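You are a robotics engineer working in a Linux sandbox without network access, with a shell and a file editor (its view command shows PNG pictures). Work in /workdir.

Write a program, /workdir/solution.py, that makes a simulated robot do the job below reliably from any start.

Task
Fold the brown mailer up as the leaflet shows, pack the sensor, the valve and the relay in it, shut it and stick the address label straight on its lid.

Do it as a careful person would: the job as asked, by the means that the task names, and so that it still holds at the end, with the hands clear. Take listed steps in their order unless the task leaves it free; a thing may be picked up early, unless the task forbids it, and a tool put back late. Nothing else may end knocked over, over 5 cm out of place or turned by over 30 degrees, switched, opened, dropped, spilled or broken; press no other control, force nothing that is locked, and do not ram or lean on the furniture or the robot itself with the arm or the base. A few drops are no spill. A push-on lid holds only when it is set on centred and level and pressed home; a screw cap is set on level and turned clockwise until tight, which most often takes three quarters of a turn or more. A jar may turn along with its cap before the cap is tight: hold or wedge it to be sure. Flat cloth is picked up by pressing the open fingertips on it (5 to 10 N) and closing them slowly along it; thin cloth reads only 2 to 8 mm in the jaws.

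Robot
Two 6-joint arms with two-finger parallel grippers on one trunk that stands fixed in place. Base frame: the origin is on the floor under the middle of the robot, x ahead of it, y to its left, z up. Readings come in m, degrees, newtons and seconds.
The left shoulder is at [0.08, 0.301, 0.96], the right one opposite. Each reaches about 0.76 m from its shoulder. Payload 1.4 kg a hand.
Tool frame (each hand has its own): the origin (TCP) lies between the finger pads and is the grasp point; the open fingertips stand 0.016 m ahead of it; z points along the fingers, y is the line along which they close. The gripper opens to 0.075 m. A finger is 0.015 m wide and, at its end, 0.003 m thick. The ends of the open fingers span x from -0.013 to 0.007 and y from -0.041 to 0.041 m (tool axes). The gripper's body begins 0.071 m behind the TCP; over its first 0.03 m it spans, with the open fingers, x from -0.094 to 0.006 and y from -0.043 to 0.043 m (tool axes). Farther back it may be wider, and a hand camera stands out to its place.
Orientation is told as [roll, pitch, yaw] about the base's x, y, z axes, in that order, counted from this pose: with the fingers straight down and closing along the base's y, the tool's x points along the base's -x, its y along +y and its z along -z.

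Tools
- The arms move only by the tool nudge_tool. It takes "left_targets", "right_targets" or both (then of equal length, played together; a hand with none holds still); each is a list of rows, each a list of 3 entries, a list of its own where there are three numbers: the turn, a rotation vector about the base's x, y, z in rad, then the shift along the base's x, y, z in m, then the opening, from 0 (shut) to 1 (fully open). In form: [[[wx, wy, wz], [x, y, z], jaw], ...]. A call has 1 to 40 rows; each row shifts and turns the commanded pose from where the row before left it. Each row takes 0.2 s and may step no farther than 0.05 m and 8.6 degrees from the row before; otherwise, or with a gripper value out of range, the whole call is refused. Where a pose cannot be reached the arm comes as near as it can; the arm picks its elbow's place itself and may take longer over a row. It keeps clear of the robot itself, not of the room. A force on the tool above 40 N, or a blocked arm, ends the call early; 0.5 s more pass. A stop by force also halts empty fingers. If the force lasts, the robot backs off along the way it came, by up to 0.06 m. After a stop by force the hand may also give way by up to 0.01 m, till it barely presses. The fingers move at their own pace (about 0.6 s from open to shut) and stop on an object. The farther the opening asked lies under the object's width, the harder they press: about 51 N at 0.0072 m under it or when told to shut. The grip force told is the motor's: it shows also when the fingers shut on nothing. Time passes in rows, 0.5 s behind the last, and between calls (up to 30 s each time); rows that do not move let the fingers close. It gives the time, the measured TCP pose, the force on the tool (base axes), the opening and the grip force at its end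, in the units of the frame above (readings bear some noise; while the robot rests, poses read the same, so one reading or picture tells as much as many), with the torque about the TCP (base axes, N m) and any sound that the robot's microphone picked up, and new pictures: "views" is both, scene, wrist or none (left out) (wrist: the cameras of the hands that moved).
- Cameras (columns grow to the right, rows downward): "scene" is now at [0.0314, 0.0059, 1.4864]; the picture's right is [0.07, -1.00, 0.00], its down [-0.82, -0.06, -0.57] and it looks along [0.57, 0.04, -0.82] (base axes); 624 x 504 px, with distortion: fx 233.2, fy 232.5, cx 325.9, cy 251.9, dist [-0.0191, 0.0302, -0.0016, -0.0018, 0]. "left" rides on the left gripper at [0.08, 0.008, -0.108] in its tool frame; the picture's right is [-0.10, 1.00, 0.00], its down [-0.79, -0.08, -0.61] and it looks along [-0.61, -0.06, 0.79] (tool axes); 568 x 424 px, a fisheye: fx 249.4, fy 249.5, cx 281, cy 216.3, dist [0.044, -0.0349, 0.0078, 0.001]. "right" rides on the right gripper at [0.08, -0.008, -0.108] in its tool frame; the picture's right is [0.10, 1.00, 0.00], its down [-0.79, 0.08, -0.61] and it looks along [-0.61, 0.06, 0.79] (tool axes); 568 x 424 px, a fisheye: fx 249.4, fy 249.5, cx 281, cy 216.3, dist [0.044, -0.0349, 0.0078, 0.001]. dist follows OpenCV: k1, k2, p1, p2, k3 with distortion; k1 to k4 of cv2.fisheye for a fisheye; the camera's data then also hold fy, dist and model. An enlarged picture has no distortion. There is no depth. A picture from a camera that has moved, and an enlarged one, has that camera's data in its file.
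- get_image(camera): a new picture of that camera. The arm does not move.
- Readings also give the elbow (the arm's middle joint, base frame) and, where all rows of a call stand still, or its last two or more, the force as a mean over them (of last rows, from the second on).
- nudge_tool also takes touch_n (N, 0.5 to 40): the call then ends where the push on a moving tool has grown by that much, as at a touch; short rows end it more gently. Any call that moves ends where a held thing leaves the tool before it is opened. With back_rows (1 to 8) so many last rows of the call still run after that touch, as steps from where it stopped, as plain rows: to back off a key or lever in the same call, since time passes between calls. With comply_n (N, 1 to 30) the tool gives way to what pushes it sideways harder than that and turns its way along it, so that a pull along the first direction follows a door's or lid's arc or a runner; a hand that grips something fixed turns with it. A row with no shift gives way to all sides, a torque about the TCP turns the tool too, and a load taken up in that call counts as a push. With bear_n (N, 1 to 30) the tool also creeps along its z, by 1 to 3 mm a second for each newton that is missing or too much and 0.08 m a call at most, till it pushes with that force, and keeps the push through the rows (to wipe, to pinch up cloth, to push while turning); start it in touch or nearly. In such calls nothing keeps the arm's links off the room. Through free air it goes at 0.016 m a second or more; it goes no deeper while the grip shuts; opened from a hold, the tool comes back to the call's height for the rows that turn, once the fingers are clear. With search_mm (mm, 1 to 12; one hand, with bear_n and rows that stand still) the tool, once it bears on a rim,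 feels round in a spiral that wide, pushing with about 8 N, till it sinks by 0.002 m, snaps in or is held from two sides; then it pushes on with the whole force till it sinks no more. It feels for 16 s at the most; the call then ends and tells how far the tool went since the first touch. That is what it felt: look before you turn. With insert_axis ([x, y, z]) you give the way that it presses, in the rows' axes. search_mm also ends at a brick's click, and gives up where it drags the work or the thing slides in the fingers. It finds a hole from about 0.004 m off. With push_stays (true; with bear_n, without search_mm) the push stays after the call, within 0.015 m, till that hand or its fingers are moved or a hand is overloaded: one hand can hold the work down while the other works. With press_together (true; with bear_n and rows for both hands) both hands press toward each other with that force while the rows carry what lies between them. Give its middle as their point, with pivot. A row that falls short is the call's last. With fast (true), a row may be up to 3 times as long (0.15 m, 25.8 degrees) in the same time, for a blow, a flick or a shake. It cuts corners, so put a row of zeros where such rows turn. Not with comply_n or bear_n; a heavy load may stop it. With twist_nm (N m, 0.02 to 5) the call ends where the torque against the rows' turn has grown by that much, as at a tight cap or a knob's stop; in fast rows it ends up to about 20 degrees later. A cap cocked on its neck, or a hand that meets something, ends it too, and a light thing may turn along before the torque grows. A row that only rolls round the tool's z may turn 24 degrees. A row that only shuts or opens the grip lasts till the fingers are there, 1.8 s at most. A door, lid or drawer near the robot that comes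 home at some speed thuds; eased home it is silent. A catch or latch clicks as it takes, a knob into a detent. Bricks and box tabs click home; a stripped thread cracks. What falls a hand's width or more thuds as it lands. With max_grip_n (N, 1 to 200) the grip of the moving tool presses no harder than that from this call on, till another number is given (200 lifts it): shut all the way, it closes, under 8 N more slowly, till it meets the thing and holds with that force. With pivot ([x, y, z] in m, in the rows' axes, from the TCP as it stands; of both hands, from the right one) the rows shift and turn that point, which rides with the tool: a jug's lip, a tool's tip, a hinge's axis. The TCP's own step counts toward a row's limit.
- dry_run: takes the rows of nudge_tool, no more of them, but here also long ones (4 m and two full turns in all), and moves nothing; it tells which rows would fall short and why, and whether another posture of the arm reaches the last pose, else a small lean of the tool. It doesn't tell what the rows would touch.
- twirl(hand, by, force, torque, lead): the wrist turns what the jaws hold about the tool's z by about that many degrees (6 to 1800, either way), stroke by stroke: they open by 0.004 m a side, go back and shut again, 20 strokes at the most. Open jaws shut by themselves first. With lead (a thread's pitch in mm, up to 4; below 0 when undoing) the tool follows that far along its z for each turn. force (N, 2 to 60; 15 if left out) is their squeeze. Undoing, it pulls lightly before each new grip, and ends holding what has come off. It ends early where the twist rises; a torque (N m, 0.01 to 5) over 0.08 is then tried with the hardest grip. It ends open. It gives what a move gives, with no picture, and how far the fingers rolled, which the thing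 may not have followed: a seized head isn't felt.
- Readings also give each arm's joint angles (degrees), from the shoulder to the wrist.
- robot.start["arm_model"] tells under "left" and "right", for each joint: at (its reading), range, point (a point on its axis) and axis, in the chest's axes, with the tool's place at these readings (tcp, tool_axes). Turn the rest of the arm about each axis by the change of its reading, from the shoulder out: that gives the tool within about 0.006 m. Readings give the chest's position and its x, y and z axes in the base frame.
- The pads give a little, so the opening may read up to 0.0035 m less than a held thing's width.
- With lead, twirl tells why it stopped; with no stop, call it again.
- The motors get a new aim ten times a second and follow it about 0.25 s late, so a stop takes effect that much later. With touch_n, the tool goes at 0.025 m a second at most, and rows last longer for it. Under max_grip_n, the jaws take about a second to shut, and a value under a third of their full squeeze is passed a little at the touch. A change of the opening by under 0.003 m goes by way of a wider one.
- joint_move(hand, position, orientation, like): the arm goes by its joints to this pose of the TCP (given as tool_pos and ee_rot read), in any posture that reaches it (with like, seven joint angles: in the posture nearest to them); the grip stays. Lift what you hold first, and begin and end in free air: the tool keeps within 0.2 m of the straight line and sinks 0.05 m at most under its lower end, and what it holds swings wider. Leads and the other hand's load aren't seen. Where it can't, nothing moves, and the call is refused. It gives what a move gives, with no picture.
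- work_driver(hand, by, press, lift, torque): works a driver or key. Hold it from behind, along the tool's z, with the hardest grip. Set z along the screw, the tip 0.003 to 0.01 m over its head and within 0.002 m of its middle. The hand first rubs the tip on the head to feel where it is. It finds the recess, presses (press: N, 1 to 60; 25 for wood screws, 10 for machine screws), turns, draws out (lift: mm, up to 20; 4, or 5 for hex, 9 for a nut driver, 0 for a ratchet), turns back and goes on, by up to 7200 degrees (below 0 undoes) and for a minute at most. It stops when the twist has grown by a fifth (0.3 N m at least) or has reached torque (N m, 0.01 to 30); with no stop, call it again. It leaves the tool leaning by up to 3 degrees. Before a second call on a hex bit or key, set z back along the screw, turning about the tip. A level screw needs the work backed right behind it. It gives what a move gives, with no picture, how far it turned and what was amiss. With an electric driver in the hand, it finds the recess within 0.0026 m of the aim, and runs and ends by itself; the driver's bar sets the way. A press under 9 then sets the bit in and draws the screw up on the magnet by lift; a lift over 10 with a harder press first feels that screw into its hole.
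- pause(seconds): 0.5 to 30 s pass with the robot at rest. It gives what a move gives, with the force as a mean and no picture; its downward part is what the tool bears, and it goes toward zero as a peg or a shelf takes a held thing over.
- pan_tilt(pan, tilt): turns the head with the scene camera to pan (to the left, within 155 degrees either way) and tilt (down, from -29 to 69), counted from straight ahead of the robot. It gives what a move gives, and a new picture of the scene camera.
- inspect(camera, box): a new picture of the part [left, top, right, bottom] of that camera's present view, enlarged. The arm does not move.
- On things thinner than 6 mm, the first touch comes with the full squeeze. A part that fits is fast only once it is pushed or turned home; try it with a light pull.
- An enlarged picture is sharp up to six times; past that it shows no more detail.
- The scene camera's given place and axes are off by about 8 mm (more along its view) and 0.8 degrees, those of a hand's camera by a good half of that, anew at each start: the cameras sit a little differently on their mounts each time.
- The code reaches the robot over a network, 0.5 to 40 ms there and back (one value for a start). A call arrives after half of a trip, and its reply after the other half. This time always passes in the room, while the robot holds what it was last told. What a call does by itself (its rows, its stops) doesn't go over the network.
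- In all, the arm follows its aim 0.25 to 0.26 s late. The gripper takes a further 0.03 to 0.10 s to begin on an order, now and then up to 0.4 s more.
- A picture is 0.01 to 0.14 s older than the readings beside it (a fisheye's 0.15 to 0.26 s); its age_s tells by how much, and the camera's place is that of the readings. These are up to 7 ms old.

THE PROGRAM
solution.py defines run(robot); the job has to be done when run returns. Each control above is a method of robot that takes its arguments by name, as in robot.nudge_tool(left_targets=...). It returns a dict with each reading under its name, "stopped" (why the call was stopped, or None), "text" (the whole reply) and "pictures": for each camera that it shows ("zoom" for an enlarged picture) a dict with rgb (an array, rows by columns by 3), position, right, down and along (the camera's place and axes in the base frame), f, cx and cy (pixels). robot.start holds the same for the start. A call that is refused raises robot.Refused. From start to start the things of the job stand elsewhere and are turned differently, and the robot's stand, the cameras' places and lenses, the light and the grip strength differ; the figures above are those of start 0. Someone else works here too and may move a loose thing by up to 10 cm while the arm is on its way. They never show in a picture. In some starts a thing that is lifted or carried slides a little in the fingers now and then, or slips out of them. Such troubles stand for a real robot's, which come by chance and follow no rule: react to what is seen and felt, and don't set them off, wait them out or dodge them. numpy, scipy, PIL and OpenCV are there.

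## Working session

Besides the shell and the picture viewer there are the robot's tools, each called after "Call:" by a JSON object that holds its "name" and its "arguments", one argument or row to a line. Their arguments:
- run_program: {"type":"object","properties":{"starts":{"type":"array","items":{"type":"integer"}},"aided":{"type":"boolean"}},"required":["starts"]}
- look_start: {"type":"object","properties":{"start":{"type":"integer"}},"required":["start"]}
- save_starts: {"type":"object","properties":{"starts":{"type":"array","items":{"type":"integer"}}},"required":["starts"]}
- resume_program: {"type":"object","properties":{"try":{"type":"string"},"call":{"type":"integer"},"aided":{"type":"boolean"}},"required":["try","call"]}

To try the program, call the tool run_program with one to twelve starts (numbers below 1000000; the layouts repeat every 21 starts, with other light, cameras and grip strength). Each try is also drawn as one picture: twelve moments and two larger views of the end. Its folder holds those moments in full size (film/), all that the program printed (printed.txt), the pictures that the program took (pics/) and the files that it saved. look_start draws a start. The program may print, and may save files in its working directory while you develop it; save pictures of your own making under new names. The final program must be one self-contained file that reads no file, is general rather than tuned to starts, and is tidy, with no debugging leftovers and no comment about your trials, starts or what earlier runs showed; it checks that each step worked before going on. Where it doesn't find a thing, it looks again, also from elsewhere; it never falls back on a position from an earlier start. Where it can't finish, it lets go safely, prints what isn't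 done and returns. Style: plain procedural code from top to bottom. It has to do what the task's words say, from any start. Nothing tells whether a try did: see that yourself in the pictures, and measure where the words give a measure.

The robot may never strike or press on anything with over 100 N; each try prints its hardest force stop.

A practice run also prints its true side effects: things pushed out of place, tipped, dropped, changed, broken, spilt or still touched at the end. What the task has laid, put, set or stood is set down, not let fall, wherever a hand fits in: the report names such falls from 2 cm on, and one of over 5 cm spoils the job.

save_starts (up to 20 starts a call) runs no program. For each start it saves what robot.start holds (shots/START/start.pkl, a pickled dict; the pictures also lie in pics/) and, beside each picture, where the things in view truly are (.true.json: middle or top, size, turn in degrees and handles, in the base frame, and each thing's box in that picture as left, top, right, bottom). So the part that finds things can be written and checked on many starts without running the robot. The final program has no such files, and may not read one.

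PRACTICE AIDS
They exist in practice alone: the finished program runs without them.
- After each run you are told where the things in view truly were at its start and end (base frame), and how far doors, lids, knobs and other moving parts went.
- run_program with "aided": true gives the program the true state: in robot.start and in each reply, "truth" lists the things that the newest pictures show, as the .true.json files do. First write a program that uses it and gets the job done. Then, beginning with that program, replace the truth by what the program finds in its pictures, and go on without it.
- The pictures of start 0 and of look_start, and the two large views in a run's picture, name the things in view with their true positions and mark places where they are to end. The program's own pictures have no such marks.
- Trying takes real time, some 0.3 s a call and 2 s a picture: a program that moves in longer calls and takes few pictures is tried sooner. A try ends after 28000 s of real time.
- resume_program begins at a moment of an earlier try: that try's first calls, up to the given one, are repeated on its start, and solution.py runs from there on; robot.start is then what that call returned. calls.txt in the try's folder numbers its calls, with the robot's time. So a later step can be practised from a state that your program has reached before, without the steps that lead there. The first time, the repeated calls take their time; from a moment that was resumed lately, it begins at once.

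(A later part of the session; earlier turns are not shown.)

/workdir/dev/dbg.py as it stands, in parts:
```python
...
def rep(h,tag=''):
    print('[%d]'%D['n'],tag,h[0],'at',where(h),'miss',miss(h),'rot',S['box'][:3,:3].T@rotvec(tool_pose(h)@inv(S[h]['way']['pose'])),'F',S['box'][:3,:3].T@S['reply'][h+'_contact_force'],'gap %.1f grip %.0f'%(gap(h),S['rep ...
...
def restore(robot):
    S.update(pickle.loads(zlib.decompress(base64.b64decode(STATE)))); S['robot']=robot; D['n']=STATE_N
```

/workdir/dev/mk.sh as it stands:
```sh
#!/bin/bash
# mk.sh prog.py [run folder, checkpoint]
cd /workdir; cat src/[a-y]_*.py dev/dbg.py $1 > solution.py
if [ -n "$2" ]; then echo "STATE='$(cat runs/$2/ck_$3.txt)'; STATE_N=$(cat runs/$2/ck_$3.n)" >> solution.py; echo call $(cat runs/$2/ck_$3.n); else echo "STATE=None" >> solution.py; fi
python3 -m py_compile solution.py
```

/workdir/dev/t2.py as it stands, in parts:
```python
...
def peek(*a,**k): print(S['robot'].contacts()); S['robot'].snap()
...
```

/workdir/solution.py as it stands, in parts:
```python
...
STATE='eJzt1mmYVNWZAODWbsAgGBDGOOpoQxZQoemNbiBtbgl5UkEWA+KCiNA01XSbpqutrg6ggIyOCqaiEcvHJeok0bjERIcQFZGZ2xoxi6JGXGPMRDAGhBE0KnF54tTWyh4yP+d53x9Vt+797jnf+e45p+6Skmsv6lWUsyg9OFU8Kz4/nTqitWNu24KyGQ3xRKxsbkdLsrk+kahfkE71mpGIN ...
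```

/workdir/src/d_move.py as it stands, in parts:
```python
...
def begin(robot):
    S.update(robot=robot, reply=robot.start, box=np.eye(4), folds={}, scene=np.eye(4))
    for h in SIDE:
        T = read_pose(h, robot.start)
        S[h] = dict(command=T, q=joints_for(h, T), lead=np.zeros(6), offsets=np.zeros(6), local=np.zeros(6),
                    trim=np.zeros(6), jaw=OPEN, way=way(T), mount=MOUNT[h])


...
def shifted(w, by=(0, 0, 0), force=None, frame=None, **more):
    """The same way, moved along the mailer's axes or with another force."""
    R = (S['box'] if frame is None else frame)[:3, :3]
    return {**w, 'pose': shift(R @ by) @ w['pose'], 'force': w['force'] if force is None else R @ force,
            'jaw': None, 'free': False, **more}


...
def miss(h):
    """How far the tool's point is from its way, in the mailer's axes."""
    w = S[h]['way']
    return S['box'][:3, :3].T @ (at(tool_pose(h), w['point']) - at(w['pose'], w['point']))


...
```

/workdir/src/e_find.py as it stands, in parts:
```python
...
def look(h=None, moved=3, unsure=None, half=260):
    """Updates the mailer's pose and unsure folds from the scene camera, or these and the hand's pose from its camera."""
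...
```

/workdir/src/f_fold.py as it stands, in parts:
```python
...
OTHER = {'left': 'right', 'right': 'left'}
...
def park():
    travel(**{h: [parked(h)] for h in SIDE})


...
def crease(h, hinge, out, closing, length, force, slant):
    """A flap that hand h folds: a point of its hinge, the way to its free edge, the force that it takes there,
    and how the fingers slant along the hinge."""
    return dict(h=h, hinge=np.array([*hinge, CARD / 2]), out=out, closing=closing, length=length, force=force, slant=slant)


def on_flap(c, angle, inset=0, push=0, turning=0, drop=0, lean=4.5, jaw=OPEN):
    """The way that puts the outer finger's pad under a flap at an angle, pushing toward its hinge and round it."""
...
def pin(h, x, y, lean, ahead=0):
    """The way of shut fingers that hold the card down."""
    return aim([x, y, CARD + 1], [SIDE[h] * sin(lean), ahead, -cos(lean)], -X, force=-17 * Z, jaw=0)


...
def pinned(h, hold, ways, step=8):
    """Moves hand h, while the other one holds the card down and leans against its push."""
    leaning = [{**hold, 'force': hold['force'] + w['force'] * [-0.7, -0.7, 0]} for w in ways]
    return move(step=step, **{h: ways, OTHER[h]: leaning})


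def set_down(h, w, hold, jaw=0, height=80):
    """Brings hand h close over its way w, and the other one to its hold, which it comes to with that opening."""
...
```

Call:
{"name": "resume_program", "arguments": {
  "try": "039_start1",
  "call": 71,
  "aided": true
}}

```text
start 1: the program crashed; ended at 272 s after 59 calls; force stops 0; side effects: parcel is still touched; picture: runs/040_start1/film.png
truly, at the start (base frame, m): brown mailer middle [0.411, 0.009, 0.741], turned -79.0 degrees; sensor middle [0.532, 0.277, 0.748], turned 169.0 degrees; brown mailer inside top [0.415, 0.01, 0.743], turned -79.0 degrees; valve middle [0.412, 0.402, 0.749], turned -170.0 degrees; relay middle [0.496, 0.401, 0.75], turned -95.0 degrees; address label middle [0.513, -0.358, 0.815], turned -112.0 degrees; brown mailer left inner wall middle [0.375, 0.203, 0.741], turned to 0.0 degrees (shut 90.0, open 0.0); brown mailer left wall top middle [0.381, 0.168, 0.741], turned to 0.0 degrees (shut 90.0, open 0.0); brown mailer left outer wall middle [0.388, 0.133, 0.741], turned to -0.0 degrees (shut 90.0, open 0.0); brown mailer left front ear middle [0.301, 0.107, 0.741], turned to -0.0 degrees (shut 90.0, open 0.0); brown mailer left back ear middle [0.478, 0.14, 0.741], turned to 0.0 degrees (shut 90.0, open 0.0); label feeder middle [0.548, -0.372, 0.777], turned -112.0 degrees; brown mailer left lid wing middle [0.57, 0.147, 0.741], turned to 0.0 degrees (shut 90.0, open 0.0); brown mailer front wall middle [0.321, -0.008, 0.741], turned to 0.0 degrees (shut 90.0, open 0.0); brown mailer right inner wall middle [0.447, -0.185, 0.741], turned to 0.0 degrees (shut 90.0, open 0.0); brown mailer back wall middle [0.501, 0.026, 0.741], turned to -0.0 degrees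 (shut 90.0, open 0.0)
truly, at the end (base frame, m): brown mailer middle [0.39, 0.004, 0.741], turned -83.0 degrees; sensor middle [0.532, 0.277, 0.748], turned 169.0 degrees; brown mailer inside top [0.394, 0.004, 0.743], turned -83.0 degrees; valve middle [0.412, 0.402, 0.749], turned -170.0 degrees; relay middle [0.496, 0.401, 0.75], turned -95.0 degrees; brown mailer left inner wall middle [0.366, 0.2, 0.742], turned to -0.3 degrees (shut 90.0, open 0.0); brown mailer left wall top middle [0.371, 0.165, 0.742], turned to -0.5 degrees (shut 90.0, open 0.0); brown mailer right front ear middle [0.365, -0.089, 0.775], turned to 91.7 degrees (shut 90.0, open 0.0); brown mailer front wall middle [0.329, -0.003, 0.774], turned to 85.7 degrees (shut 90.0, open 0.0); brown mailer left outer wall middle [0.375, 0.129, 0.742], turned to 0.4 degrees (shut 90.0, open 0.0); brown mailer right outer wall middle [0.405, -0.121, 0.742], turned to 0.1 degrees (shut 90.0, open 0.0); brown mailer back wall middle [0.481, 0.015, 0.741], turned to 0.0 degrees (shut 90.0, open 0.0); brown mailer right back ear middle [0.49, -0.073, 0.768], turned to 94.2 degrees (shut 90.0, open 0.0); brown mailer left front ear middle [0.344, 0.088, 0.775], turned to 92.0 degrees (shut 90.0, open 0.0); brown mailer right wall top middle [0.409, -0.157, 0.742], turned to -0.0 degrees (shut 90.0, open 0.0); brown mailer left back ear middle [0.469, 0.104, 0.768], turned to 89.3 degrees (shut 90.0, open 0.0)
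truly, parts that move: brown mailer left inner wall turns from 90 (shut) to 0 (open) degrees: 0 at the start, -0.6 to 0 on the way, -0.3 at the end; brown mailer left wall top turns from 90 (shut) to 0 (open) degrees: 0 at the start, -0.6 to 0 on the way, -0.5 at the end; brown mailer left outer wall turns from 90 (shut) to 0 (open) degrees: -0 at the start, -0 to 1.2 on the way, 0.4 at the end; brown mailer left front ear turns from 90 (shut) to 0 (open) degrees: -0 at the start, -55.6 to 172 on the way, 92 at the end; brown mailer left back ear turns from 90 (shut) to 0 (open) degrees: 0 at the start, 0 to 172 on the way, 89.3 at the end; brown mailer left lid wing turns from 90 (shut) to 0 (open) degrees: 0 at the start, 0 to 0.1 on the way, 0.1 at the end; brown mailer front wall turns from 90 (shut) to 0 (open) degrees: 0 at the start, 0 to 155.7 on the way, 85.7 at the end; brown mailer right inner wall turns from 90 (shut) to 0 (open) degrees: 0 at the start, 0 to 0 on the way, -0 at the end
frontear=-38 Rfrontear=-38 front=85 Rbackear=94 box[-7. -7.  2.] y1 t0
[97] ear [-1.1 -1.1  2.9] | Lfrontear=172 Rfrontear=-38 front=90 Lbackear=89 Rbackear=94 box[-7. -9.  2.] y1 t0
[98] ear flat | Lfrontear=172 Rfrontear=-38 front=90 Lbackear=89 Rbackear=94 box[-7. -9.  2.] y1 t0
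[103] look right [ 2.1 -1.9 -0.   0.4  0.6  0.9  0.1 -0.   0.1] 0.97 | Rfrontear=-38 Lfrontear=92 front=85 Lbackear=89 box[-7. -9.  2.] y1 t0
[106] ear [-2.1 -1.8  2. ] | Rfrontear=172 Lfrontear=92 front=91 Rbackear=94 Lbackear=89 box[-10.  -9.   2.] y1 t0
[107] ear flat | Rfrontear=172 Lfrontear=92 front=91 Rbackear=94 Lbackear=89 box[-10.  -9.   2.] y1 t0
[111] look None [-1.8 -1.5 -0.   0.  -0.  -0.   0.   0.  -0.   0.1  0.   0.   0.   4.4] 0.95 | Rfrontear=92 Lfrontear=92 Lbackear=89 box[-10.  -9.   2.] y1 t0
CHECKPOINT ears call 111 t 225.0
[114] look left [-1.2 -0.6 -0.1  0.2 -0.3  1.8 -0.2 -0.4  0.3] 0.95 | Rfrontear=92 front=86 Rbackear=94 Lfrontear=92 box[-8. -7.  2.] y1 t0
[119] in [ 1.  -1.5  0.5] | Rfrontear=92 front=86 Rbackear=94 Lfrontear=92 box[-7. -7.  1.] y1 t0
[120] catch False [22.4  7.1 -2.4] | Rfrontear=92 front=86 Lfrontear=92 Rbackear=94 box[-7. -7.  1.] y1 t0
[122] in [ 0.9 -1.7  0.6] | Rfrontear=92 front=86 Rbackear=94 Lfrontear=92 box[-7. -7.  1.] y1 t0
[123] catch False [24.7  5.8 -2.9] | Rfrontear=92 front=86 Lfrontear=92 Rbackear=94 box[-7. -7.  1.] y1 t0
[125] in [-0.1 -1.6  0.6] | Rfrontear=92 front=86 Rbackear=94 Lfrontear=92 box[-7. -7.  1.] y1 t0
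[126] catch False [23.1  5.7 -2. ] | Rfrontear=92 front=86 Lfrontear=92 Rbackear=94 box[-7. -7.  1.] y1 t0
[128] in [ 0.9 -0.9  0.4] | Rfrontear=92 front=86 Rbackear=94 Lfrontear=92 box[-7. -7.  1.] y1 t0
[129] catch False [22.7  6.3 -2.5] | Rfrontear=92 front=86 Lfrontear=92 Rbackear=94 box[-7. -7.  1.] y1 t0
Traceback (most recent call last):
  File "solution.py", line 1071, in run
    crease_side('left'); park(); look(moved=7,unsure={'outerL':8,'topL':20,'innerL':20}); checkpoint('side')
    ~~~~~~~~~~~^^^^^^^^
  File "solution.py", line 957, in crease_side
    catch_edge(flap, hold, 36, 5)
    ~~~~~~~~~~^^^^^^^^^^^^^^^^^^^
  File "solution.py", line 833, in catch_edge
    raise Failed('the edge of a flap slips off the finger')
<run_path>.Failed: the edge of a flap slips off the finger
```

```bash
cd /workdir; head -30 runs/040_start1/printed.txt | cut -c1-200; grep -l -E "227|228|outer" dev/e*.py; cat dev/e14.py dev/e15.py; for r in runs/03[4-7]*; do echo $r; tail -12 $r/printed.txt | cut -c1-200; done
```

```text
[76] look None [-1.5  1.6 -0.3  0.   0.  -0.   0.   0.  -0.  -2.7  1.2  1.3 -0.3  0.2] 0.97 | Rfrontear=-38 Lfrontear=-38 Lbackear=89 box[-9. -6.  1.] y1 t0
[79] look right [-0.7 -0.1  0.1  0.  -0.2  0.7  0.  -0.1 -0. ] 0.97 | Lbackear=89 box[-8. -7.  1.] y1 t0
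[84] in [-3.7 -1.7  0.9] | Lbackear=89 box[-7. -7.  2.] y1 t0
[85] catch True [ 1.1 -1.5 -5.7] | Rbackear=35 Lbackear=89 box[-7. -7.  2.] y1 t0
[87] caught | Rbackear=13 Lbackear=89 box[-7. -7.  2.] y1 t0
CHECKPOINT br call 90 t 172.9
[93] look left [ 0.1 -0.5 -0.2  0.1  0.   0.9  0.3 -0.2  0.3] 0.96 | Lfrontear=-38 Rfrontear=-38 front=85 Rbackear=94 box[-7. -7.  2.] y1 t0
[97] ear [-1.1 -1.1  2.9] | Lfrontear=172 Rfrontear=-38 front=90 Lbackear=89 Rbackear=94 box[-7. -9.  2.] y1 t0
[98] ear flat | Lfrontear=172 Rfrontear=-38 front=90 Lbackear=89 Rbackear=94 box[-7. -9.  2.] y1 t0
[103] look right [ 2.1 -1.9 -0.   0.4  0.6  0.9  0.1 -0.   0.1] 0.97 | Rfrontear=-38 Lfrontear=92 front=85 Lbackear=89 box[-7. -9.  2.] y1 t0
[106] ear [-2.1 -1.8  2. ] | Rfrontear=172 Lfrontear=92 front=91 Rbackear=94 Lbackear=89 box[-10.  -9.   2.] y1 t0
[107] ear flat | Rfrontear=172 Lfrontear=92 front=91 Rbackear=94 Lbackear=89 box[-10.  -9.   2.] y1 t0
[111] look None [-1.8 -1.5 -0.   0.  -0.  -0.   0.   0.  -0.   0.1  0.   0.   0.   4.4] 0.95 | Rfrontear=92 Lfrontear=92 Lbackear=89 box[-10.  -9.   2.] y1 t0
CHECKPOINT ears call 111 t 225.0
[114] look left [-1.2 -0.6 -0.1  0.2 -0.3  1.8 -0.2 -0.4  0.3] 0.95 | Rfrontear=92 front=86 Rbackear=94 Lfrontear=92 box[-8. -7.  2.] y1 t0
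[119] in [ 1.  -1.5  0.5] | Rfrontear=92 front=86 Rbackear=94 Lfrontear=92 box[-7. -7.  1.] y1 t0
[120] catch False [22.4  7.1 -2.4] | Rfrontear=92 front=86 Lfrontear=92 Rbackear=94 box[-7. -7.  1.] y1 t0
[122] in [ 0.9 -1.7  0.6] | Rfrontear=92 front=86 Rbackear=94 Lfrontear=92 box[-7. -7.  1.] y1 t0
[123] catch False [24.7  5.8 -2.9] | Rfrontear=92 front=86 Lfrontear=92 Rbackear=94 box[-7. -7.  1.] y1 t0
[125] in [-0.1 -1.6  0.6] | Rfrontear=92 front=86 Rbackear=94 Lfrontear=92 box[-7. -7.  1.] y1 t0
[126] catch False [23.1  5.7 -2. ] | Rfrontear=92 front=86 Lfrontear=92 Rbackear=94 box[-7. -7.  1.] y1 t0
[128] in [ 0.9 -0.9  0.4] | Rfrontear=92 front=86 Rbackear=94 Lfrontear=92 box[-7. -7.  1.] y1 t0
[129] catch False [22.7  6.3 -2.5] | Rfrontear=92 front=86 Lfrontear=92 Rbackear=94 box[-7. -7.  1.] y1 t0
Traceback (most recent call last):
  File "solution.py", line 1071, in run
    crease_side('left'); park(); look(moved=7,unsure={'outerL':8,'topL':20,'innerL':20}); checkpoint('side')
dev/e17.py
dev/e3.py
SUR=dict(pose=(0.411,0.009,-79),k=0.0012)
def run(robot):
    if STATE: restore(robot)
    else: begin(robot); travel(**{h:[parked(h)] for h in SIDE}); calibrate(*find_mailer()); checkpoint('cal')
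    h='right'
    for name,f,c,jaw,p in (('shut vertical',-Z,-Y,0,(40,0,3)),('shut cam down',[-sin(40),0,-cos(40)],-Y,0,(40,0,7)),('open vertical',-Z,-Y,75,(40,0,3)),
                           ('shut side',[-sin(35),0,-cos(35)],-X,0,(40,0,4)),('table shut',-Z,-Y,0,(190,100,0))):
        w=aim(p,f,c)
        travel(right=[shifted(w,80*Z,jaw=jaw),shifted(w,20*Z)]); move(step=6,right=[shifted(w,6*Z)]); settle(h)
        move(step=6,right=[w,shifted(w,force=-12*Z)]); print(name); rep(h,0)
        for fy in (3,6,9,0,-6,-9,0):
            move(right=[shifted(w,force=[0,fy,-12])]); rep(h,fy)
            if abs(fy)==9: peek()
        move(step=8,right=[w,shifted(w,80*Z)]); travel(right=[parked(h)]); look(moved=20)
SUR=dict(pose=(0.411,0.009,-79),k=0.0012)
def run(robot):
    if STATE: restore(robot)
    else: begin(robot); travel(**{h:[parked(h)] for h in SIDE}); calibrate(*find_mailer()); checkpoint('cal')
    h,g='left','right'; hinge=np.array([-35,-59,1.5]); out=-Y; sign=-1; L=65
    hold=aim([15,50,4],[-sin(42),0,-cos(42)],-X)
    travel(right=[shifted(hold,80*Z,jaw=0),shifted(hold,15*Z)]); move(step=6,right=[hold,shifted(hold,force=-16*Z)])
    first=True
    for jaw,lean,down,radial in ((75,3,2,7),(75,3,5,7),(24,10,5,7),(24,20,5,7),(24,30,3,7),(24,10,5,4),(75,3,5,4),(24,25,5,4)):
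        def finger(a,r,push=0,turning=0,**k):
            u,n=out*cos(a)+Z*sin(a),Z*cos(a)-out*sin(a)
            return aim(hinge+r*u-CARD/2*n,-out*sin(lean)-Z*cos(lean),sign*out,[0,sign*jaw/2,16],turning*n-push*u,**k)
        print(jaw,lean,down,radial)
        if first: travel(left=[shifted(finger(0,L+6),70*Z,jaw=jaw)]); first=False
        move(step=10,left=[shifted(finger(0,L+6),25*Z,jaw=jaw)])
        look(h); start=finger(0,L+6)
        move(step=6,left=[shifted(start,8*Z)]); settle(h,close=1.2)
        move(step=4,left=[start,shifted(start,force=-down*Z)]); rep(h,'down')
        move(step=3,left=[finger(0,L+6,1,-down/2-1),finger(0,L,3,-down/2-1),finger(0,L,radial,-down)]); rep(h,'in')
        move(step=3,left=[finger(0,L,radial,0),finger(4,L,radial,0.5)]); rep(h,'4'); peek()
        move(step=3,left=[finger(11,L,radial,1)]); rep(h,'11'); peek()
        move(step=5,left=[finger(11,L),finger(11,L+15)])
    rep(g); move(right=[hold,shifted(hold,80*Z)],left=[shifted(S[h]['way'],60*Z)])
runs/034_start1
[32] look left [ 1.4 -1.4  0.1  0.3  0.4  0.3 -0.3 -0.3  0.3] 0.96 |  box[-8. -7.  1.] y1 t0
[37] in l at [ -27.2 -119.4    0.6] miss [-2.2  4.6  0.6] rot [0.8 0.  0.1] F [-3.6 -7.3  5.6] gap 75.0 grip 0
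[37]  r at [  5.2 -18.7  -1. ] miss [ 1.7 -0.1 -5. ] rot [-0.3 -1.5 -0.1] F [ 2.4  2.4 18.9] gap 0.2 grip 40
[39] rest | front=1 box[-10.  -6.   1.] y1 t0
CHECKPOINT lifted call 39 t 63.6
runs/035_start1
  File "<frozen runpy>", line 88, in _run_code
  File "solution.py", line 784, in run
    go([finger(4,L+12,lean=20,jaw=24)]); checkpoint('lifted')
    ~~^^^^^^^^^^^^^^^^^^^^^^^^^^^^^^^^^
  File "solution.py", line 774, in go
    def go(W,step=8): move(step=step,**{h:W,g:[holder(w) for w in W]})
                      ~~~~^^^^^^^^^^^^^^^^^^^^^^^^^^^^^^^^^^^^^^^^^^^^
  File "solution.py", line 502, in move
    raise Failed('a move ended short: %s' % (reply['stopped'] or reply['text'].split('out of reach')[1][:160]))
<run_path>.Failed: a move ended short: stopped in row 4 (left hand): the held thing left the tool; the commanded pose is now the measured one
runs/036_start1
[32] look left [ 1.1 -1.2  0.   0.3  0.3  0.2 -0.3 -0.3  0.2] 0.95 |  box[-8. -7.  1.] y1 t0
[36] in l at [ -26.1 -119.4    0.4] miss [-1.1  4.6  0.4] rot [0.7 0.1 0. ] F [ -2.3 -11.1   4.8] gap 75.0 grip 0
[37] 24 l at [-11.9 -55.9  38.4] miss [13.1 63.  11.9] rot [10.8 -3.5  2.9] F [ 0.3  2.  -1.6] gap 75.0 grip 0
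[39] rest |  box[-9. -5.  1.] y0 t0
[40] in l at [ -27.9 -117.7    0.5] miss [-2.9  6.3  0.5] rot [ 0.9  0.5 -0. ] F [-2.3 -9.3  5.4] gap 75.0 grip 0
[41] 36 l at [ -5.8 -33.4  56. ] miss [19.2 79.1 17.5] rot [15.1 -4.7  3.5] F [-1.   0.6 -1. ] gap 75.0 grip 0
[43] rest |  box[-10.  -4.   1.] y0 t0
[44] in l at [ -25.6 -116.     0.4] miss [-0.6  8.   0.4] rot [ 1. -0. -0.] F [ -2.6 -10.8   5. ] gap 75.0 grip 0
[45] 36 l at [ -6.5 -35.5  51.2] miss [18.5 77.  12.7] rot [14.9 -4.4  3. ] F [ 0.3 -1.1 -1.6] gap 75.0 grip 0
[47] rest | front=1 box[-10.  -3.   1.] y0 t0
CHECKPOINT lifted call 47 t 77.6
runs/037_start1
[58] 22.0 l at [-25.1 -54.7  37.7] miss [16.9 65.1 13.3] rot [12.8 -4.1  1. ] F [-0.1 -0.5 -0.4] gap 75.0 grip 0
[60] rest |  box[-9. -3.  1.] y-1 t0
[61] in l at [ -44.5 -119.3    0. ] miss [-2.5  4.7  0. ] rot [ 1.   0.5 -0.4] F [-0.1 -9.4  8.5] gap 75.0 grip 0
[62] 23.0 l at [-24.1 -54.9  38.1] miss [17.9 64.5 12.6] rot [12.7 -4.2  1.1] F [-0.2 -0.5 -1.6] gap 75.0 grip 0
[64] rest |  box[-9. -3.  1.] y-1 t0
[65] in l at [ -44.2 -116.2    0.1] miss [-2.2  7.8  0.1] rot [ 1.8  0.5 -0.5] F [-2.  -7.5  5.3] gap 75.0 grip 0
[66] 24.0 l at [-24.  -54.   38.3] miss [18.  65.  11.8] rot [12.8 -3.9  1.2] F [-0.   0.4 -0.8] gap 75.0 grip 0
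[68] rest |  box[-9. -3.  1.] y-1 t0
[69] in l at [ -44.2 -116.3    0.1] miss [-2.2  7.7  0.1] rot [ 1.6  0.5 -0.4] F [-2.3 -8.7  7.9] gap 75.0 grip 0
[70] 25.0 l at [-24.5 -52.3  39. ] miss [17.5 66.2 11.4] rot [12.7 -4.1  1.3] F [ 0.5  0.1 -0.5] gap 75.0 grip 0
[72] rest |  box[-9. -2.  1.] y-1 t0
CHECKPOINT lifted call 72 t 121.3
```

```bash
cd /workdir; cat dev/e12.py; for r in runs/02[0-9]* runs/03[0-3]*; do echo $r $(grep -c -E "outer=" $r/printed.txt); done | tr '\n' ' '; grep -h -E "outer=[0-9]{2}|walltop=[0-9]{2}" -B3 runs/0[12]*/printed.txt runs/03[0-3]*/printed.txt | cut -c1-220 | head -40
```

```text
SUR=dict(pose=(0.411,0.009,-79),k=0.0012)
def flip(h,edge,inward,sign,top,press,jaws,rest=0):
    n=np.array(inward,float); A=np.array([0,sign*37.5,16]); a=np.array([*edge,CARD])+n*(73-65*(1-cos(rest)))
    def rolled(r,z=0,force=(0,0,0),**k): return aim(a+[0,0,z],-n*sin(r)-Z*cos(r),sign*(n*cos(r)-Z*sin(r)),A,force,**k)
    travel(**{h:[rolled(-3,60,jaw=OPEN),rolled(-3,25)]})
    look(h); move(step=5,**{h:[rolled(-3,9+rest)]}); settle(h); rep(h,'hover')
    mid={**rolled(-3,0,-press*Z),'point':np.array([0,sign*24,16.])}
    move(step=4,rest=1,**{h:[rolled(-3),mid,{**mid,'jaw':jaws[0]}]}); rep(h,'squeeze')
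    A=np.array([0,sign*32,16]); a=a-n*4.5
    move(step=12,**{h:[rolled(r,0,-press*Z,jaw=j) for r,j in zip((3,15,top),jaws[1:])]}); rep(h,top); peek(cam=h)
    move(**{h:[rolled(top,0,-5*Z,jaw=OPEN),rolled(top,0),shifted(rolled(top),15*Z),shifted(rolled(top),80*(n*sin(top)+Z*cos(top)))]})
def survey():
    rng=np.random.default_rng(0); log=[]; h='left'; T0=S[h]['command']
    while len(log)<120:
        R=twist(np.r_[0,0,0,rng.normal(size=2)*20+[-8,-15],0])@turn(Z,rng.uniform(-150,60))@DOWN; p=np.array([340,rng.uniform(-80,220),rng.uniform(750,900)])
        P=[shift(p-[6*i,0,0])@R for i in range(39)]
        if min(margin(h,P[i]) for i in (0,20,38))<2: continue
        rows=[[list(np.radians(rotvec(P[0]@inv(T0)))),list((P[0]-T0)[:3,3]/1000),0.]]+[[[0,0,0],[-0.006,0,0],0.]]*38
        log.append((P,S['robot'].dry_run(left_targets=rows)['text'])); D['n']+=1
    pickle.dump(log,open('body.pkl','wb'))
def run(robot):
    if STATE: restore(robot)
    else: begin(robot); travel(**{h:[parked(h)] for h in SIDE}); calibrate(*find_mailer()); checkpoint('cal')
    if not D.get('sur'): survey()
    for press,jaws in ((16,(66,62,62,58)),(16,(66,62,58,54)),(19,(64,60,56,52)),(16,(66,62,62,58))):
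        flip('left',(-30,-124),Y,1,33,press,jaws,S['folds'].get('front',0))
        travel(left=[parked('left')]); look(moved=20,unsure={'front':10})
        if S['folds']['front']>9: break
    else: return
    checkpoint('flip')
    hold=aim([50,38,3],[-sin(40),-0.15,-cos(40)],-Y)
    def arc(a,r=50,F=0,radial=0,**k):
        u=np.array([0,-cos(a),sin(a)]); n=np.array([0,sin(a),cos(a)])
        return aim(np.array([-35,-59,1.5])+r*u-4*n,[0.4,sin(22),-cos(22)],Y,force=F*n-radial*u,**k)
    e=arc(0); low=shifted(arc(0,75),[0,0,5])
    travel(left=[shifted(low,[0,0,70],jaw=0),shifted(low,[0,0,15])],right=[shifted(hold,[30,0,100],jaw=0),shifted(hold,[0,0,15])])
    move(step=6,left=[low],right=[hold,shifted(hold,force=[0,-2,-11])]); settle('left'); rep('left'); rep('right')
    def z(t): peek(t,c=(0,-40,20),half=150)
    move(step=5,left=[shifted(low,[0,17,0],[0,1.5,0]),arc(20,56,1.5,2)]+[arc(a,52,2,1) for a in range(30,61,10)]); rep('left',60); z(60)
    move(step=8,left=[arc(a,52,3) for a in range(70,91,10)]); rep('left',90); z(90); rep('right')
    move(step=12,left=[arc(a) for a in range(80,24,-10)]); z('free')
    call('pause',seconds=20); z('20s')
    move(step=10,left=[arc(a,52,3) for a in range(30,91,10)]); rep('left',90); z(90)
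    call('pause',seconds=20); z('held 20s')
    move(step=12,left=[arc(a) for a in range(80,24,-10)]); z('free')
    move(step=10,left=[arc(a,52,3) for a in range(30,121,10)]); rep('left',120); z(120)
    for top in (150,180):
        move(step=8,left=[arc(a,52,4 if top<170 else 8) for a in range(top-25,top+1,5)]); rep('left',top); z(top)
        move(step=10,left=[arc(a,52) for a in range(top-10,59,-10)]); z('free')
        if top<170: move(step=10,left=[arc(a,52,2) for a in range(70,141,10)])
    call('pause',seconds=30); z('30s')
    move(left=[shifted(S['left']['way'],[0,0,80])],right=[hold,shifted(hold,[30,0,100])]); travel(**{h:[parked(h)] for h in SIDE})
    S['folds']['front']=80; look(moved=20,unsure={'front':20,'front earL':20,'front earR':20}); checkpoint('front')
runs/020_start1 0 runs/021_start1 0 runs/022_start1 0 runs/023_start1 0 runs/024_start0 0 runs/024_start1 0 runs/025_start1 0 runs/026_start1 0 runs/027_start1 0 runs/028_start1 0 runs/029_start1 0 runs/030_start1 0 runs/031_start1 0 runs/032_start1 3 runs/033_start1 0 
```

```bash
cd /workdir; cut -c1-200 runs/032_start1/printed.txt | head -50; ls runs/032_start1 | head -40; tail -45 runs/032_start1/solution.py 2>/dev/null | cut -c1-220; ls runs/040_start1/film
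```

```text
[32] look left [ 0.6 -1.1 -0.   0.2  0.2 -0.3 -0.4 -0.1  0.2] 0.89 |  box[-8. -7.  1.] y1 t0
[36] in l at [ -33.  -120.6    0.1] miss [2.  3.4 0.1] rot [ 0.4 -0.3  0.1] F [-1.1 -7.6  4.2] gap 75.0 grip 0
[36]  r at [25.3 37.8 -0.3] miss [ 0.9  1.7 -4.3] rot [ 0.6 -0.7  0.1] F [ 2.2  0.4 17.6] gap 0.2 grip 40
[37] 11 l at [ -37.1 -115.3    7.6] miss [-2.1  7.8 -4.8] rot [ 1.   0.2 -0.3] F [-1.  -6.2 -3.7] gap 75.0 grip 0
[38]  | front=5 Louter=1 box[-10.  -3.   2.] y-1 t0
[39] 18 l at [ -38.  -114.2   12.9] miss [-3.   7.  -7.2] rot [ 0.9  0.5 -0.4] F [-1.7 -6.8 -2.7] gap 75.0 grip 0
[40]  | front=9 Louter=1 box[-11.  -2.   2.] y-1 t1
[41] 25 l at [ -39.8 -112.2   19.5] miss [-4.8  6.3 -8.1] rot [ 0.7  0.8 -0.3] F [-0.8 -6.5 -3.7] gap 75.0 grip 0
[42]  | front=10 back=2 Louter=1 box[-11.  -1.   4.] y-2 t2
[43] 32 l at [-28.4 -78.6  32.7] miss [ 6.6 36.3 -2. ] rot [ 6.2 -1.3  0.6] F [ 0.3  1.2 -0.5] gap 75.0 grip 0
[44]  |  box[-12.  -0.   1.] y-2 t0
[46] rest |  box[-12.  -0.   1.] y-2 t0
CHECKPOINT lifted call 46 t 68.8
[47] 60 l at [-34.4 -63.6  59.9] miss [ 0.6 27.5 10.9] rot [ 5.4 -0.5  3.4] F [1.9 0.6 0.4] gap 24.1 grip 0
[48] 60 |  box[-12.  -0.   1.] y-2 t0
[49] 90 l at [-29.7 -27.5  70.5] miss [ 5.3 33.  17. ] rot [ 6.4 -1.8  3.3] F [-1.3 -3.   1. ] gap 24.1 grip 0
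[50] 90 |  box[-12.  -0.   1.] y-2 t0
[50]  r at [24.4 38.7 -0.2] miss [ 0.   2.6 -4.2] rot [ 0.5 -0.4  0.2] F [ 1.3  1.8 18. ] gap 0.2 grip 40
[52] free |  box[-12.  -0.   1.] y-2 t0
[54] 20s |  box[-12.  -0.   1.] y-2 t0
[55] 90 l at [-29.6 -27.6  70.9] miss [ 5.4 32.9 17.4] rot [ 6.5 -1.9  3.2] F [-0.8 -2.5  0.9] gap 24.1 grip 0
[56] 90 |  box[-12.  -0.   1.] y-2 t0
[58] held 20s |  box[-12.  -0.   1.] y-2 t0
[60] free |  box[-12.  -0.   1.] y-2 t0
[61] 120 l at [-40.3  -4.7  53.1] miss [-5.3 29.6  5.8] rot [6.  0.3 3.5] F [-1.5 -2.4 -0.3] gap 24.1 grip 0
[62] 120 |  box[-12.  -0.   1.] y-2 t0
[63] 150 l at [-50.7  -2.7  17. ] miss [-15.7  12.  -11.8] rot [2.3 3.2 2.7] F [-1.  -3.1  0.3] gap 24.1 grip 0
[64] 150 |  box[-12.  -0.   1.] y-2 t0
[66] free |  box[-12.  -0.   1.] y-2 t0
[68] 175 l at [-53.7  -8.3   4.5] miss [-18.7  -0.9  -3. ] rot [-0.5  3.8  1.8] F [-8.1 -6.1 19.6] gap 24.0 grip 0
[69] 175 |  box[-12.  -0.   1.] y-2 t0
[70] 175 l at [-54.8  -9.7   2.5] miss [-19.8  -2.6  -2.3] rot [-1.   4.   1.7] F [-8.2 -7.4 28.2] gap 24.1 grip 0
[71] hard |  box[-12.  -0.   1.] y-2 t0
[73] free |  box[-12.  -0.   1.] y-2 t0
[75] 30s |  box[-12.  -0.   1.] y-2 t0
[78] held |  box[-12.   1.   1.] y-2 t0
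[80] free |  box[-12.   1.   1.] y-2 t0
[82] 30s |  box[-12.   1.   1.] y-2 t0
[85] look None [-3.   7.8 -2.8  0.  -0.  -0.   0.   0.  -0.  -4.5 -2.3 -1.6] 0.76 |  box[-12.   1.   1.] y-2 t0
CHECKPOINT front call 85 t 250.9
calls.txt
ck_front.n
ck_front.txt
ck_lifted.n
ck_lifted.txt
film
film.png
log.pkl
o032.jpg
o032.pkl
o038.jpg
o040.jpg
o042.jpg
o044.jpg
o046.jpg
o048.jpg
o050.jpg
o052.jpg
o054.jpg
o056.jpg
o058.jpg
o060.jpg
o062.jpg
o064.jpg
o066.jpg
o069.jpg
o071.jpg
o073.jpg
o075.jpg
o078.jpg
o080.jpg
o082.jpg
o085.jpg
o085.pkl
pics
printed.txt
solution.py
    S.update(pickle.loads(zlib.decompress(base64.b64decode(STATE)))); S['robot']=robot; D['n']=STATE_N
SUR=dict(pose=(0.411,0.009,-79),k=0.002)
def run(robot):
    if STATE: restore(robot)
    else: begin(robot); travel(**{h:[parked(h)] for h in SIDE}); calibrate(*find_mailer()); checkpoint('cal')
    def z(t): peek(t,c=(0,-20,20),half=170)
    h,g='left','right'; hinge=np.array([-35,-59,1.5]); out=-Y; sign=-1; L=65; stiff=5
    hold=aim([25,35,4],[-sin(45),-0.1,-cos(45)],-X)
    def finger(a,r,push=0,turning=0,drop=0,side=0,lean=4.5,jaw=75):
        u,n=out*cos(a)+Z*sin(a),Z*cos(a)-out*sin(a)
        return aim(hinge+r*u-CARD/2*n-drop*Z,-out*sin(lean)-Z*cos(lean)+side*X,sign*out,[0,sign*jaw/2,16],turning*n-push*u,jaw=jaw)
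    def holder(w):
        f=S['box'][:3,:3].T@w['force']; return shifted(hold,force=[-0.4*f[0],-0.4*f[1],-17])
    def go(W,step=8): move(step=step,**{h:W,g:[holder(w) for w in W]})
    def F(a): return stiff*min(a,0.44*a+7)/46
    travel(left=[shifted(finger(0,L+6),70*Z,jaw=75),shifted(finger(0,L+6),25*Z)],right=[shifted(hold,[30,0,100],jaw=0),shifted(hold,15*Z)])
    look(h); start=finger(0,L+6)
    move(step=6,left=[shifted(start,8*Z)],right=[hold,shifted(hold,force=-17*Z)]); settle(h,close=1.2)
    go([start,shifted(start,force=-5*Z),finger(0,L+6,1,-3),finger(0,L,3,-3),finger(0,L,7,-5)],3); rep(h,'in'); rep(g)
    for A in ((0,4,11),(18,),(25,),(32,)):
        go([finger(a,L,8,F(a)+0.7) for a in A],3); rep(h,A[-1]); z('')
    go([finger(30,L),finger(20,L+4),finger(8,L+10),finger(4,L+12,lean=20,jaw=24)]); z('rest'); checkpoint('lifted')
    def arc(a,k=1):
        t=np.clip((a-50)/40,0,1); return finger(a,L-13*t,k*4*(1-t),k*F(a),7*(1-t),0.7*np.clip((a-10)/50,0,1),20,24)
    go([finger(8,L+6,0,0,7,0,20,24),arc(9)]+[arc(a) for a in range(20,61,10)],6); rep(h,60); z(60)
    go([arc(a) for a in range(70,91,10)]); rep(h,90); z(90); rep(g)
    go([arc(a,0) for a in range(80,29,-10)],12); z('free')
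    call('pause',seconds=20); z('20s')
    go([arc(a) for a in range(40,91,10)]); rep(h,90); z(90)
    call('pause',seconds=20); z('held 20s')
    go([arc(a,0) for a in range(80,29,-10)],12); z('free')
    go([arc(a) for a in range(40,121,10)]); rep(h,120); z(120)
    for top in (150,175):
        go([arc(a) for a in range(top-25,top+1,5)]); rep(h,top); z(top)
        if top>170:
            go([arc(178,1.6)]); rep(h,top); z('hard')
        go([arc(a,0) for a in range(top-10,59,-10)],12); z('free')
        if top<170: go([arc(a) for a in range(70,141,10)])
    call('pause',seconds=30); z('30s')
    go([arc(a) for a in range(70,176,10)]+[arc(178,1.6)]); call('pause',seconds=30); z('held')
    go([arc(a,0) for a in range(165,59,-10)],12); z('free')
    call('pause',seconds=30); z('30s')
    move(**{h:[shifted(S[h]['way'],[0,0,80])],g:[hold,shifted(hold,[30,0,100])]}); travel(**{h:[parked(h)] for h in SIDE})
    S['folds']['front']=80; look(moved=20,unsure={'front':20,'front earL':20,'front earR':20}); checkpoint('front')
STATE='eJzt1n10VOWZAPAgASyigrrUVVtjuytUIExCIMBB77T0ND1GcEHFD0QMyYTEhkycTAooIGvrB93RWhw/j2v1CNR2u7qsH1W0e0Ndq7birmvV4oFWwdpl8RD8dhWXnZk7I18xx/X4157f74/kzn2f+348932fmeXlNxw2pKxgaXZkpv+85KJsZnh714KOxZVzG5OpROWCrrZ0a0Mq1bA4m
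00_44s.png
01_57s.png
02_81s.png
03_93s.png
04_106s.png
05_120s.png
06_147s.png
07_167s.png
08_191s.png
09_216s.png
10_257s.png
11_272s.png
```

```bash
cd /workdir; cat > dev/e18.py <<'E'
SUR=dict(pose=(0.395,0.0,-83),angles={'front wall':86,'left back ear':90,'right back ear':90,'left front ear':90,'right front ear':90})
def run(robot):
    if STATE: restore(robot)
    else: begin(robot); look(); park()
    h='left'; s=1
    c = crease(h, (-93 * s, -5), -s * X, -X, 134.7, 1.8, 0 * Y)
    hold = set_down(h, on_flap(c, 0, -6), pin(OTHER[h], 35 * s, 5, 15, 0.4))
    for push,lean in ((5,4.5),(8,4.5),(8,1),(8,10)):
        f=lambda *a: on_flap(c,*a,lean=lean)
        start = f(0, -6); print(push,lean)
        pinned(h, hold, [start, shifted(start, force=-5 * Z), f(0, -6, 1, -3), f(0, 0, 3, -3), f(0, 0, push, -5)], 4); rep(h,'in')
        for a,t in ((0,-1),(2,0.3),(6,0.8),(12,1.3)):
            pinned(h, hold, [f(a,0,push,t)],5); rep(h,a)
            if a in (2,12): peek(cam=h)
            if miss(h)[0]>15: break
        pinned(h, hold, [f(12), f(8, -6), f(4, -10)], 12)
E
dev/mk.sh dev/e18.py 040_start1 ears
```

```text
call 111
```

Call:
{"name": "resume_program", "arguments": {
  "try": "040_start1",
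  "call": 111,
  "aided": true
}}

```text
start 1: the program ran to its end; ended at 276 s after 47 calls; force stops 0; side effects: parcel is still touched; picture: runs/041_start1/film.png
truly, at the start (base frame, m): brown mailer middle [0.411, 0.009, 0.741], turned -79.0 degrees; sensor middle [0.532, 0.277, 0.748], turned 169.0 degrees; brown mailer inside top [0.415, 0.01, 0.743], turned -79.0 degrees; valve middle [0.412, 0.402, 0.749], turned -170.0 degrees; relay middle [0.496, 0.401, 0.75], turned -95.0 degrees; address label middle [0.513, -0.358, 0.815], turned -112.0 degrees; brown mailer left inner wall middle [0.375, 0.203, 0.741], turned to 0.0 degrees (shut 90.0, open 0.0); brown mailer left wall top middle [0.381, 0.168, 0.741], turned to 0.0 degrees (shut 90.0, open 0.0); brown mailer left outer wall middle [0.388, 0.133, 0.741], turned to -0.0 degrees (shut 90.0, open 0.0); brown mailer left front ear middle [0.301, 0.107, 0.741], turned to -0.0 degrees (shut 90.0, open 0.0); brown mailer left back ear middle [0.478, 0.14, 0.741], turned to 0.0 degrees (shut 90.0, open 0.0); label feeder middle [0.548, -0.372, 0.777], turned -112.0 degrees; brown mailer left lid wing middle [0.57, 0.147, 0.741], turned to 0.0 degrees (shut 90.0, open 0.0); brown mailer front wall middle [0.321, -0.008, 0.741], turned to 0.0 degrees (shut 90.0, open 0.0); brown mailer right inner wall middle [0.447, -0.185, 0.741], turned to 0.0 degrees (shut 90.0, open 0.0); brown mailer back wall middle [0.501, 0.026, 0.741], turned to -0.0 degrees (shut 90.0, open 0.0)
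truly, at the end (base frame, m): brown mailer middle [0.39, 0.004, 0.741], turned -83.0 degrees; sensor middle [0.532, 0.277, 0.748], turned 169.0 degrees; brown mailer inside top [0.394, 0.004, 0.743], turned -83.0 degrees; valve middle [0.412, 0.402, 0.749], turned -170.0 degrees; relay middle [0.496, 0.401, 0.75], turned -95.0 degrees; brown mailer left inner wall middle [0.367, 0.2, 0.742], turned to 0.2 degrees (shut 90.0, open 0.0); brown mailer left wall top middle [0.371, 0.165, 0.742], turned to 0.1 degrees (shut 90.0, open 0.0); brown mailer right front ear middle [0.366, -0.089, 0.775], turned to 91.7 degrees (shut 90.0, open 0.0); brown mailer front wall middle [0.329, -0.003, 0.774], turned to 85.7 degrees (shut 90.0, open 0.0); brown mailer left outer wall middle [0.375, 0.129, 0.742], turned to 0.0 degrees (shut 90.0, open 0.0); brown mailer right outer wall middle [0.405, -0.121, 0.742], turned to 0.0 degrees (shut 90.0, open 0.0); brown mailer back wall middle [0.481, 0.015, 0.741], turned to 0.0 degrees (shut 90.0, open 0.0); brown mailer right back ear middle [0.49, -0.073, 0.768], turned to 94.1 degrees (shut 90.0, open 0.0); brown mailer left front ear middle [0.345, 0.088, 0.775], turned to 92.0 degrees (shut 90.0, open 0.0); brown mailer right wall top middle [0.41, -0.157, 0.742], turned to -0.0 degrees (shut 90.0, open 0.0); brown mailer left back ear middle [0.469, 0.104, 0.768], turned to 89.3 degrees (shut 90.0, open 0.0)
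truly, parts that move: brown mailer left inner wall turns from 90 (shut) to 0 (open) degrees: 0 at the start, 0 to 10.1 on the way, 0.2 at the end; brown mailer left wall top turns from 90 (shut) to 0 (open) degrees: 0 at the start, 0 to 10.4 on the way, 0.1 at the end; brown mailer left outer wall turns from 90 (shut) to 0 (open) degrees: -0 at the start, -0 to 6.1 on the way, 0 at the end; brown mailer left front ear turns from 90 (shut) to 0 (open) degrees: -0 at the start, -55.6 to 172 on the way, 92 at the end; brown mailer left back ear turns from 90 (shut) to 0 (open) degrees: 0 at the start, 0 to 89.3 on the way, 89.3 at the end; brown mailer left lid wing turns from 90 (shut) to 0 (open) degrees: 0 at the start, 0 to 0.1 on the way, 0.1 at the end; brown mailer front wall turns from 90 (shut) to 0 (open) degrees: 0 at the start, 0 to 155.7 on the way, 85.7 at the end; brown mailer right inner wall turns from 90 (shut) to 0 (open) degrees: 0 at the start, 0 to 0 on the way, -0 at the end

[127]  | Linner=6 Lwalltop=6 Rfrontear=92 front=86 Louter=6 Lfrontear=92 Rbackear=94 Lbackear=89 box[-6. -7.  1.] y1 t0
8 4.5
[129] in l at [-225.3   -4.5    0.5] miss [2.4 0.5 0.5] rot [ 0.  -0.2  0.3] F [-8.4 -2.7  5.8] gap 75.0 grip 0
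[130] 0 l at [-225.2   -4.5    0.6] miss [2.5 0.5 0.6] rot [ 0.  -0.2  0.3] F [-8.1 -1.4  1.8] gap 75.0 grip 0
[131] 2 l at [-225.1   -4.2    2.3] miss [ 2.6  0.8 -2.4] rot [-0.  -0.3  0.3] F [-7.3 -0.9 -1. ] gap 75.0 grip 0
[133]  | Rfrontear=92 Louter=2 front=86 Lfrontear=92 Rbackear=94 Lbackear=89 box[-6. -7.  1.] y1 t0
[134] 6 l at [-224.3   -4.    13.8] miss [ 2.8  1.  -0.3] rot [ 0.3 -0.3  0.1] F [-7.3 -1.3 -1.1] gap 75.0 grip 0
[135] 12 l at [-220.9   -4.3   28.2] miss [4.2 0.7 0.2] rot [ 0.3 -0.6  0.4] F [-7.7 -0.9 -1.1] gap 75.0 grip 0
[137]  | Linner=10 Lwalltop=10 Rfrontear=92 front=86 Louter=3 Lfrontear=92 Rbackear=94 Lbackear=89 box[-6. -7.  1.] y1 t0
8 1
[139] in l at [-225.1   -2.1    0.5] miss [2.6 2.9 0.5] rot [ 0.4 -0.8  0. ] F [-10.   -1.3   4.8] gap 75.0 grip 1
[140] 0 l at [-225.1   -2.     0.6] miss [2.6 3.  0.6] rot [ 0.4 -0.8  0. ] F [-9.  -2.4  3.5] gap 75.0 grip 0
[141] 2 l at [-224.9   -1.9    2.9] miss [ 2.7  3.1 -1.8] rot [ 0.3 -0.7  0. ] F [-9.1  1.3 -2. ] gap 75.0 grip 0
[143]  | Rfrontear=92 Louter=2 front=86 Lfrontear=92 Rbackear=94 Lbackear=89 box[-6. -7.  1.] y1 t0
[144] 6 l at [-224.1   -1.7   15.1] miss [3.  3.3 1. ] rot [ 0.6 -0.9  0.1] F [-8.   0.5 -2.2] gap 75.0 grip 0
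[145] 12 l at [-220.7   -1.8   28.6] miss [4.4 3.2 0.6] rot [ 0.7 -1.   0.1] F [-7.2 -0.8  0.4] gap 75.0 grip 0
[147]  | Linner=10 Lwalltop=10 Rfrontear=92 front=86 Louter=2 Lfrontear=92 Rbackear=94 Lbackear=89 box[-6. -7.  1.] y1 t0
8 10
[149] in l at [-225.9   -7.4    0.6] miss [ 1.8 -2.4  0.6] rot [-0.1 -0.2  0.2] F [-7.1 -2.6  5.1] gap 75.0 grip 0
[150] 0 l at [-225.7   -7.4    0.7] miss [ 2.  -2.4  0.7] rot [-0.1 -0.2  0.2] F [-8.  -2.7  2.7] gap 75.0 grip 0
[151] 2 l at [-225.5   -7.3    1.9] miss [ 2.2 -2.3 -2.8] rot [-0.3 -0.2  0.3] F [-7.5 -0.4 -1.9] gap 75.0 grip 0
[153]  | Rfrontear=92 front=86 Louter=1 Rbackear=94 Lfrontear=92 Lbackear=89 box[-6. -7.  1.] y1 t0
[154] 6 l at [-224.9   -7.3   13.4] miss [ 2.3 -2.3 -0.7] rot [-0.4 -0.2  0.2] F [-7.  -1.1 -0.3] gap 75.0 grip 0
[155] 12 l at [-221.5   -7.3   28. ] miss [ 3.6 -2.3 -0. ] rot [-0.3 -0.6  0.3] F [-6.9 -1.2  0.4] gap 75.0 grip 0
[157]  | Linner=10 Lwalltop=10 Rfrontear=92 front=86 Louter=3 Lfrontear=92 Rbackear=94 Lbackear=89 box[-6. -7.  1.] y1 t0
```

```bash
cd /workdir; head -12 runs/041_start1/printed.txt | cut -c1-200; python3 - <<'E'
import cv2,numpy as np,glob
F=sorted(glob.glob('/workdir/runs/041_start1/o1*.jpg'))[1:5]
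cv2.imwrite('/workdir/scratch/m.png',np.hstack([cv2.resize(cv2.imread(f)[150:330,130:330],None,fx=2,fy=2,interpolation=cv2.INTER_CUBIC) for f in F]))
E
```

```text
[114] look left [-1.4 -0.4 -0.1  0.1 -0.3  1.6 -0.2 -0.4  0.3] 0.95 | Rfrontear=92 front=86 Rbackear=94 Lfrontear=92 Lbackear=89 box[-8. -7.  2.] y1 t0
5 4.5
[119] in l at [-226.6   -6.7    0.6] miss [ 1.1 -1.7  0.6] rot [-0.4 -0.2  0.2] F [-5.3 -3.3  6.1] gap 75.0 grip 0
[120] 0 l at [-226.4   -6.7    0.7] miss [ 1.3 -1.7  0.7] rot [-0.4 -0.2  0.2] F [-5.6 -1.   3.4] gap 75.0 grip 0
[121] 2 l at [-225.9   -6.4    3.4] miss [ 1.7 -1.4 -1.3] rot [-0.2 -0.3  0.3] F [-5.8  0.6 -2.1] gap 75.0 grip 1
[123]  | Rfrontear=92 Louter=2 front=86 Lfrontear=92 Rbackear=94 Lbackear=89 box[-6. -7.  1.] y1 t0
[124] 6 l at [-225.3   -6.5   14.9] miss [ 1.8 -1.5  0.8] rot [ 0.  -0.4  0.4] F [-5.4 -1.2 -0.9] gap 75.0 grip 0
[125] 12 l at [-222.8   -6.4   28.8] miss [ 2.2 -1.4  0.7] rot [-0.3 -0.3  0.2] F [-4.2 -0.5  0.3] gap 75.0 grip 0
[127]  | Linner=6 Lwalltop=6 Rfrontear=92 front=86 Louter=6 Lfrontear=92 Rbackear=94 Lbackear=89 box[-6. -7.  1.] y1 t0
8 4.5
[129] in l at [-225.3   -4.5    0.5] miss [2.4 0.5 0.5] rot [ 0.  -0.2  0.3] F [-8.4 -2.7  5.8] gap 75.0 grip 0
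[130] 0 l at [-225.2   -4.5    0.6] miss [2.5 0.5 0.6] rot [ 0.  -0.2  0.3] F [-8.1 -1.4  1.8] gap 75.0 grip 0
```

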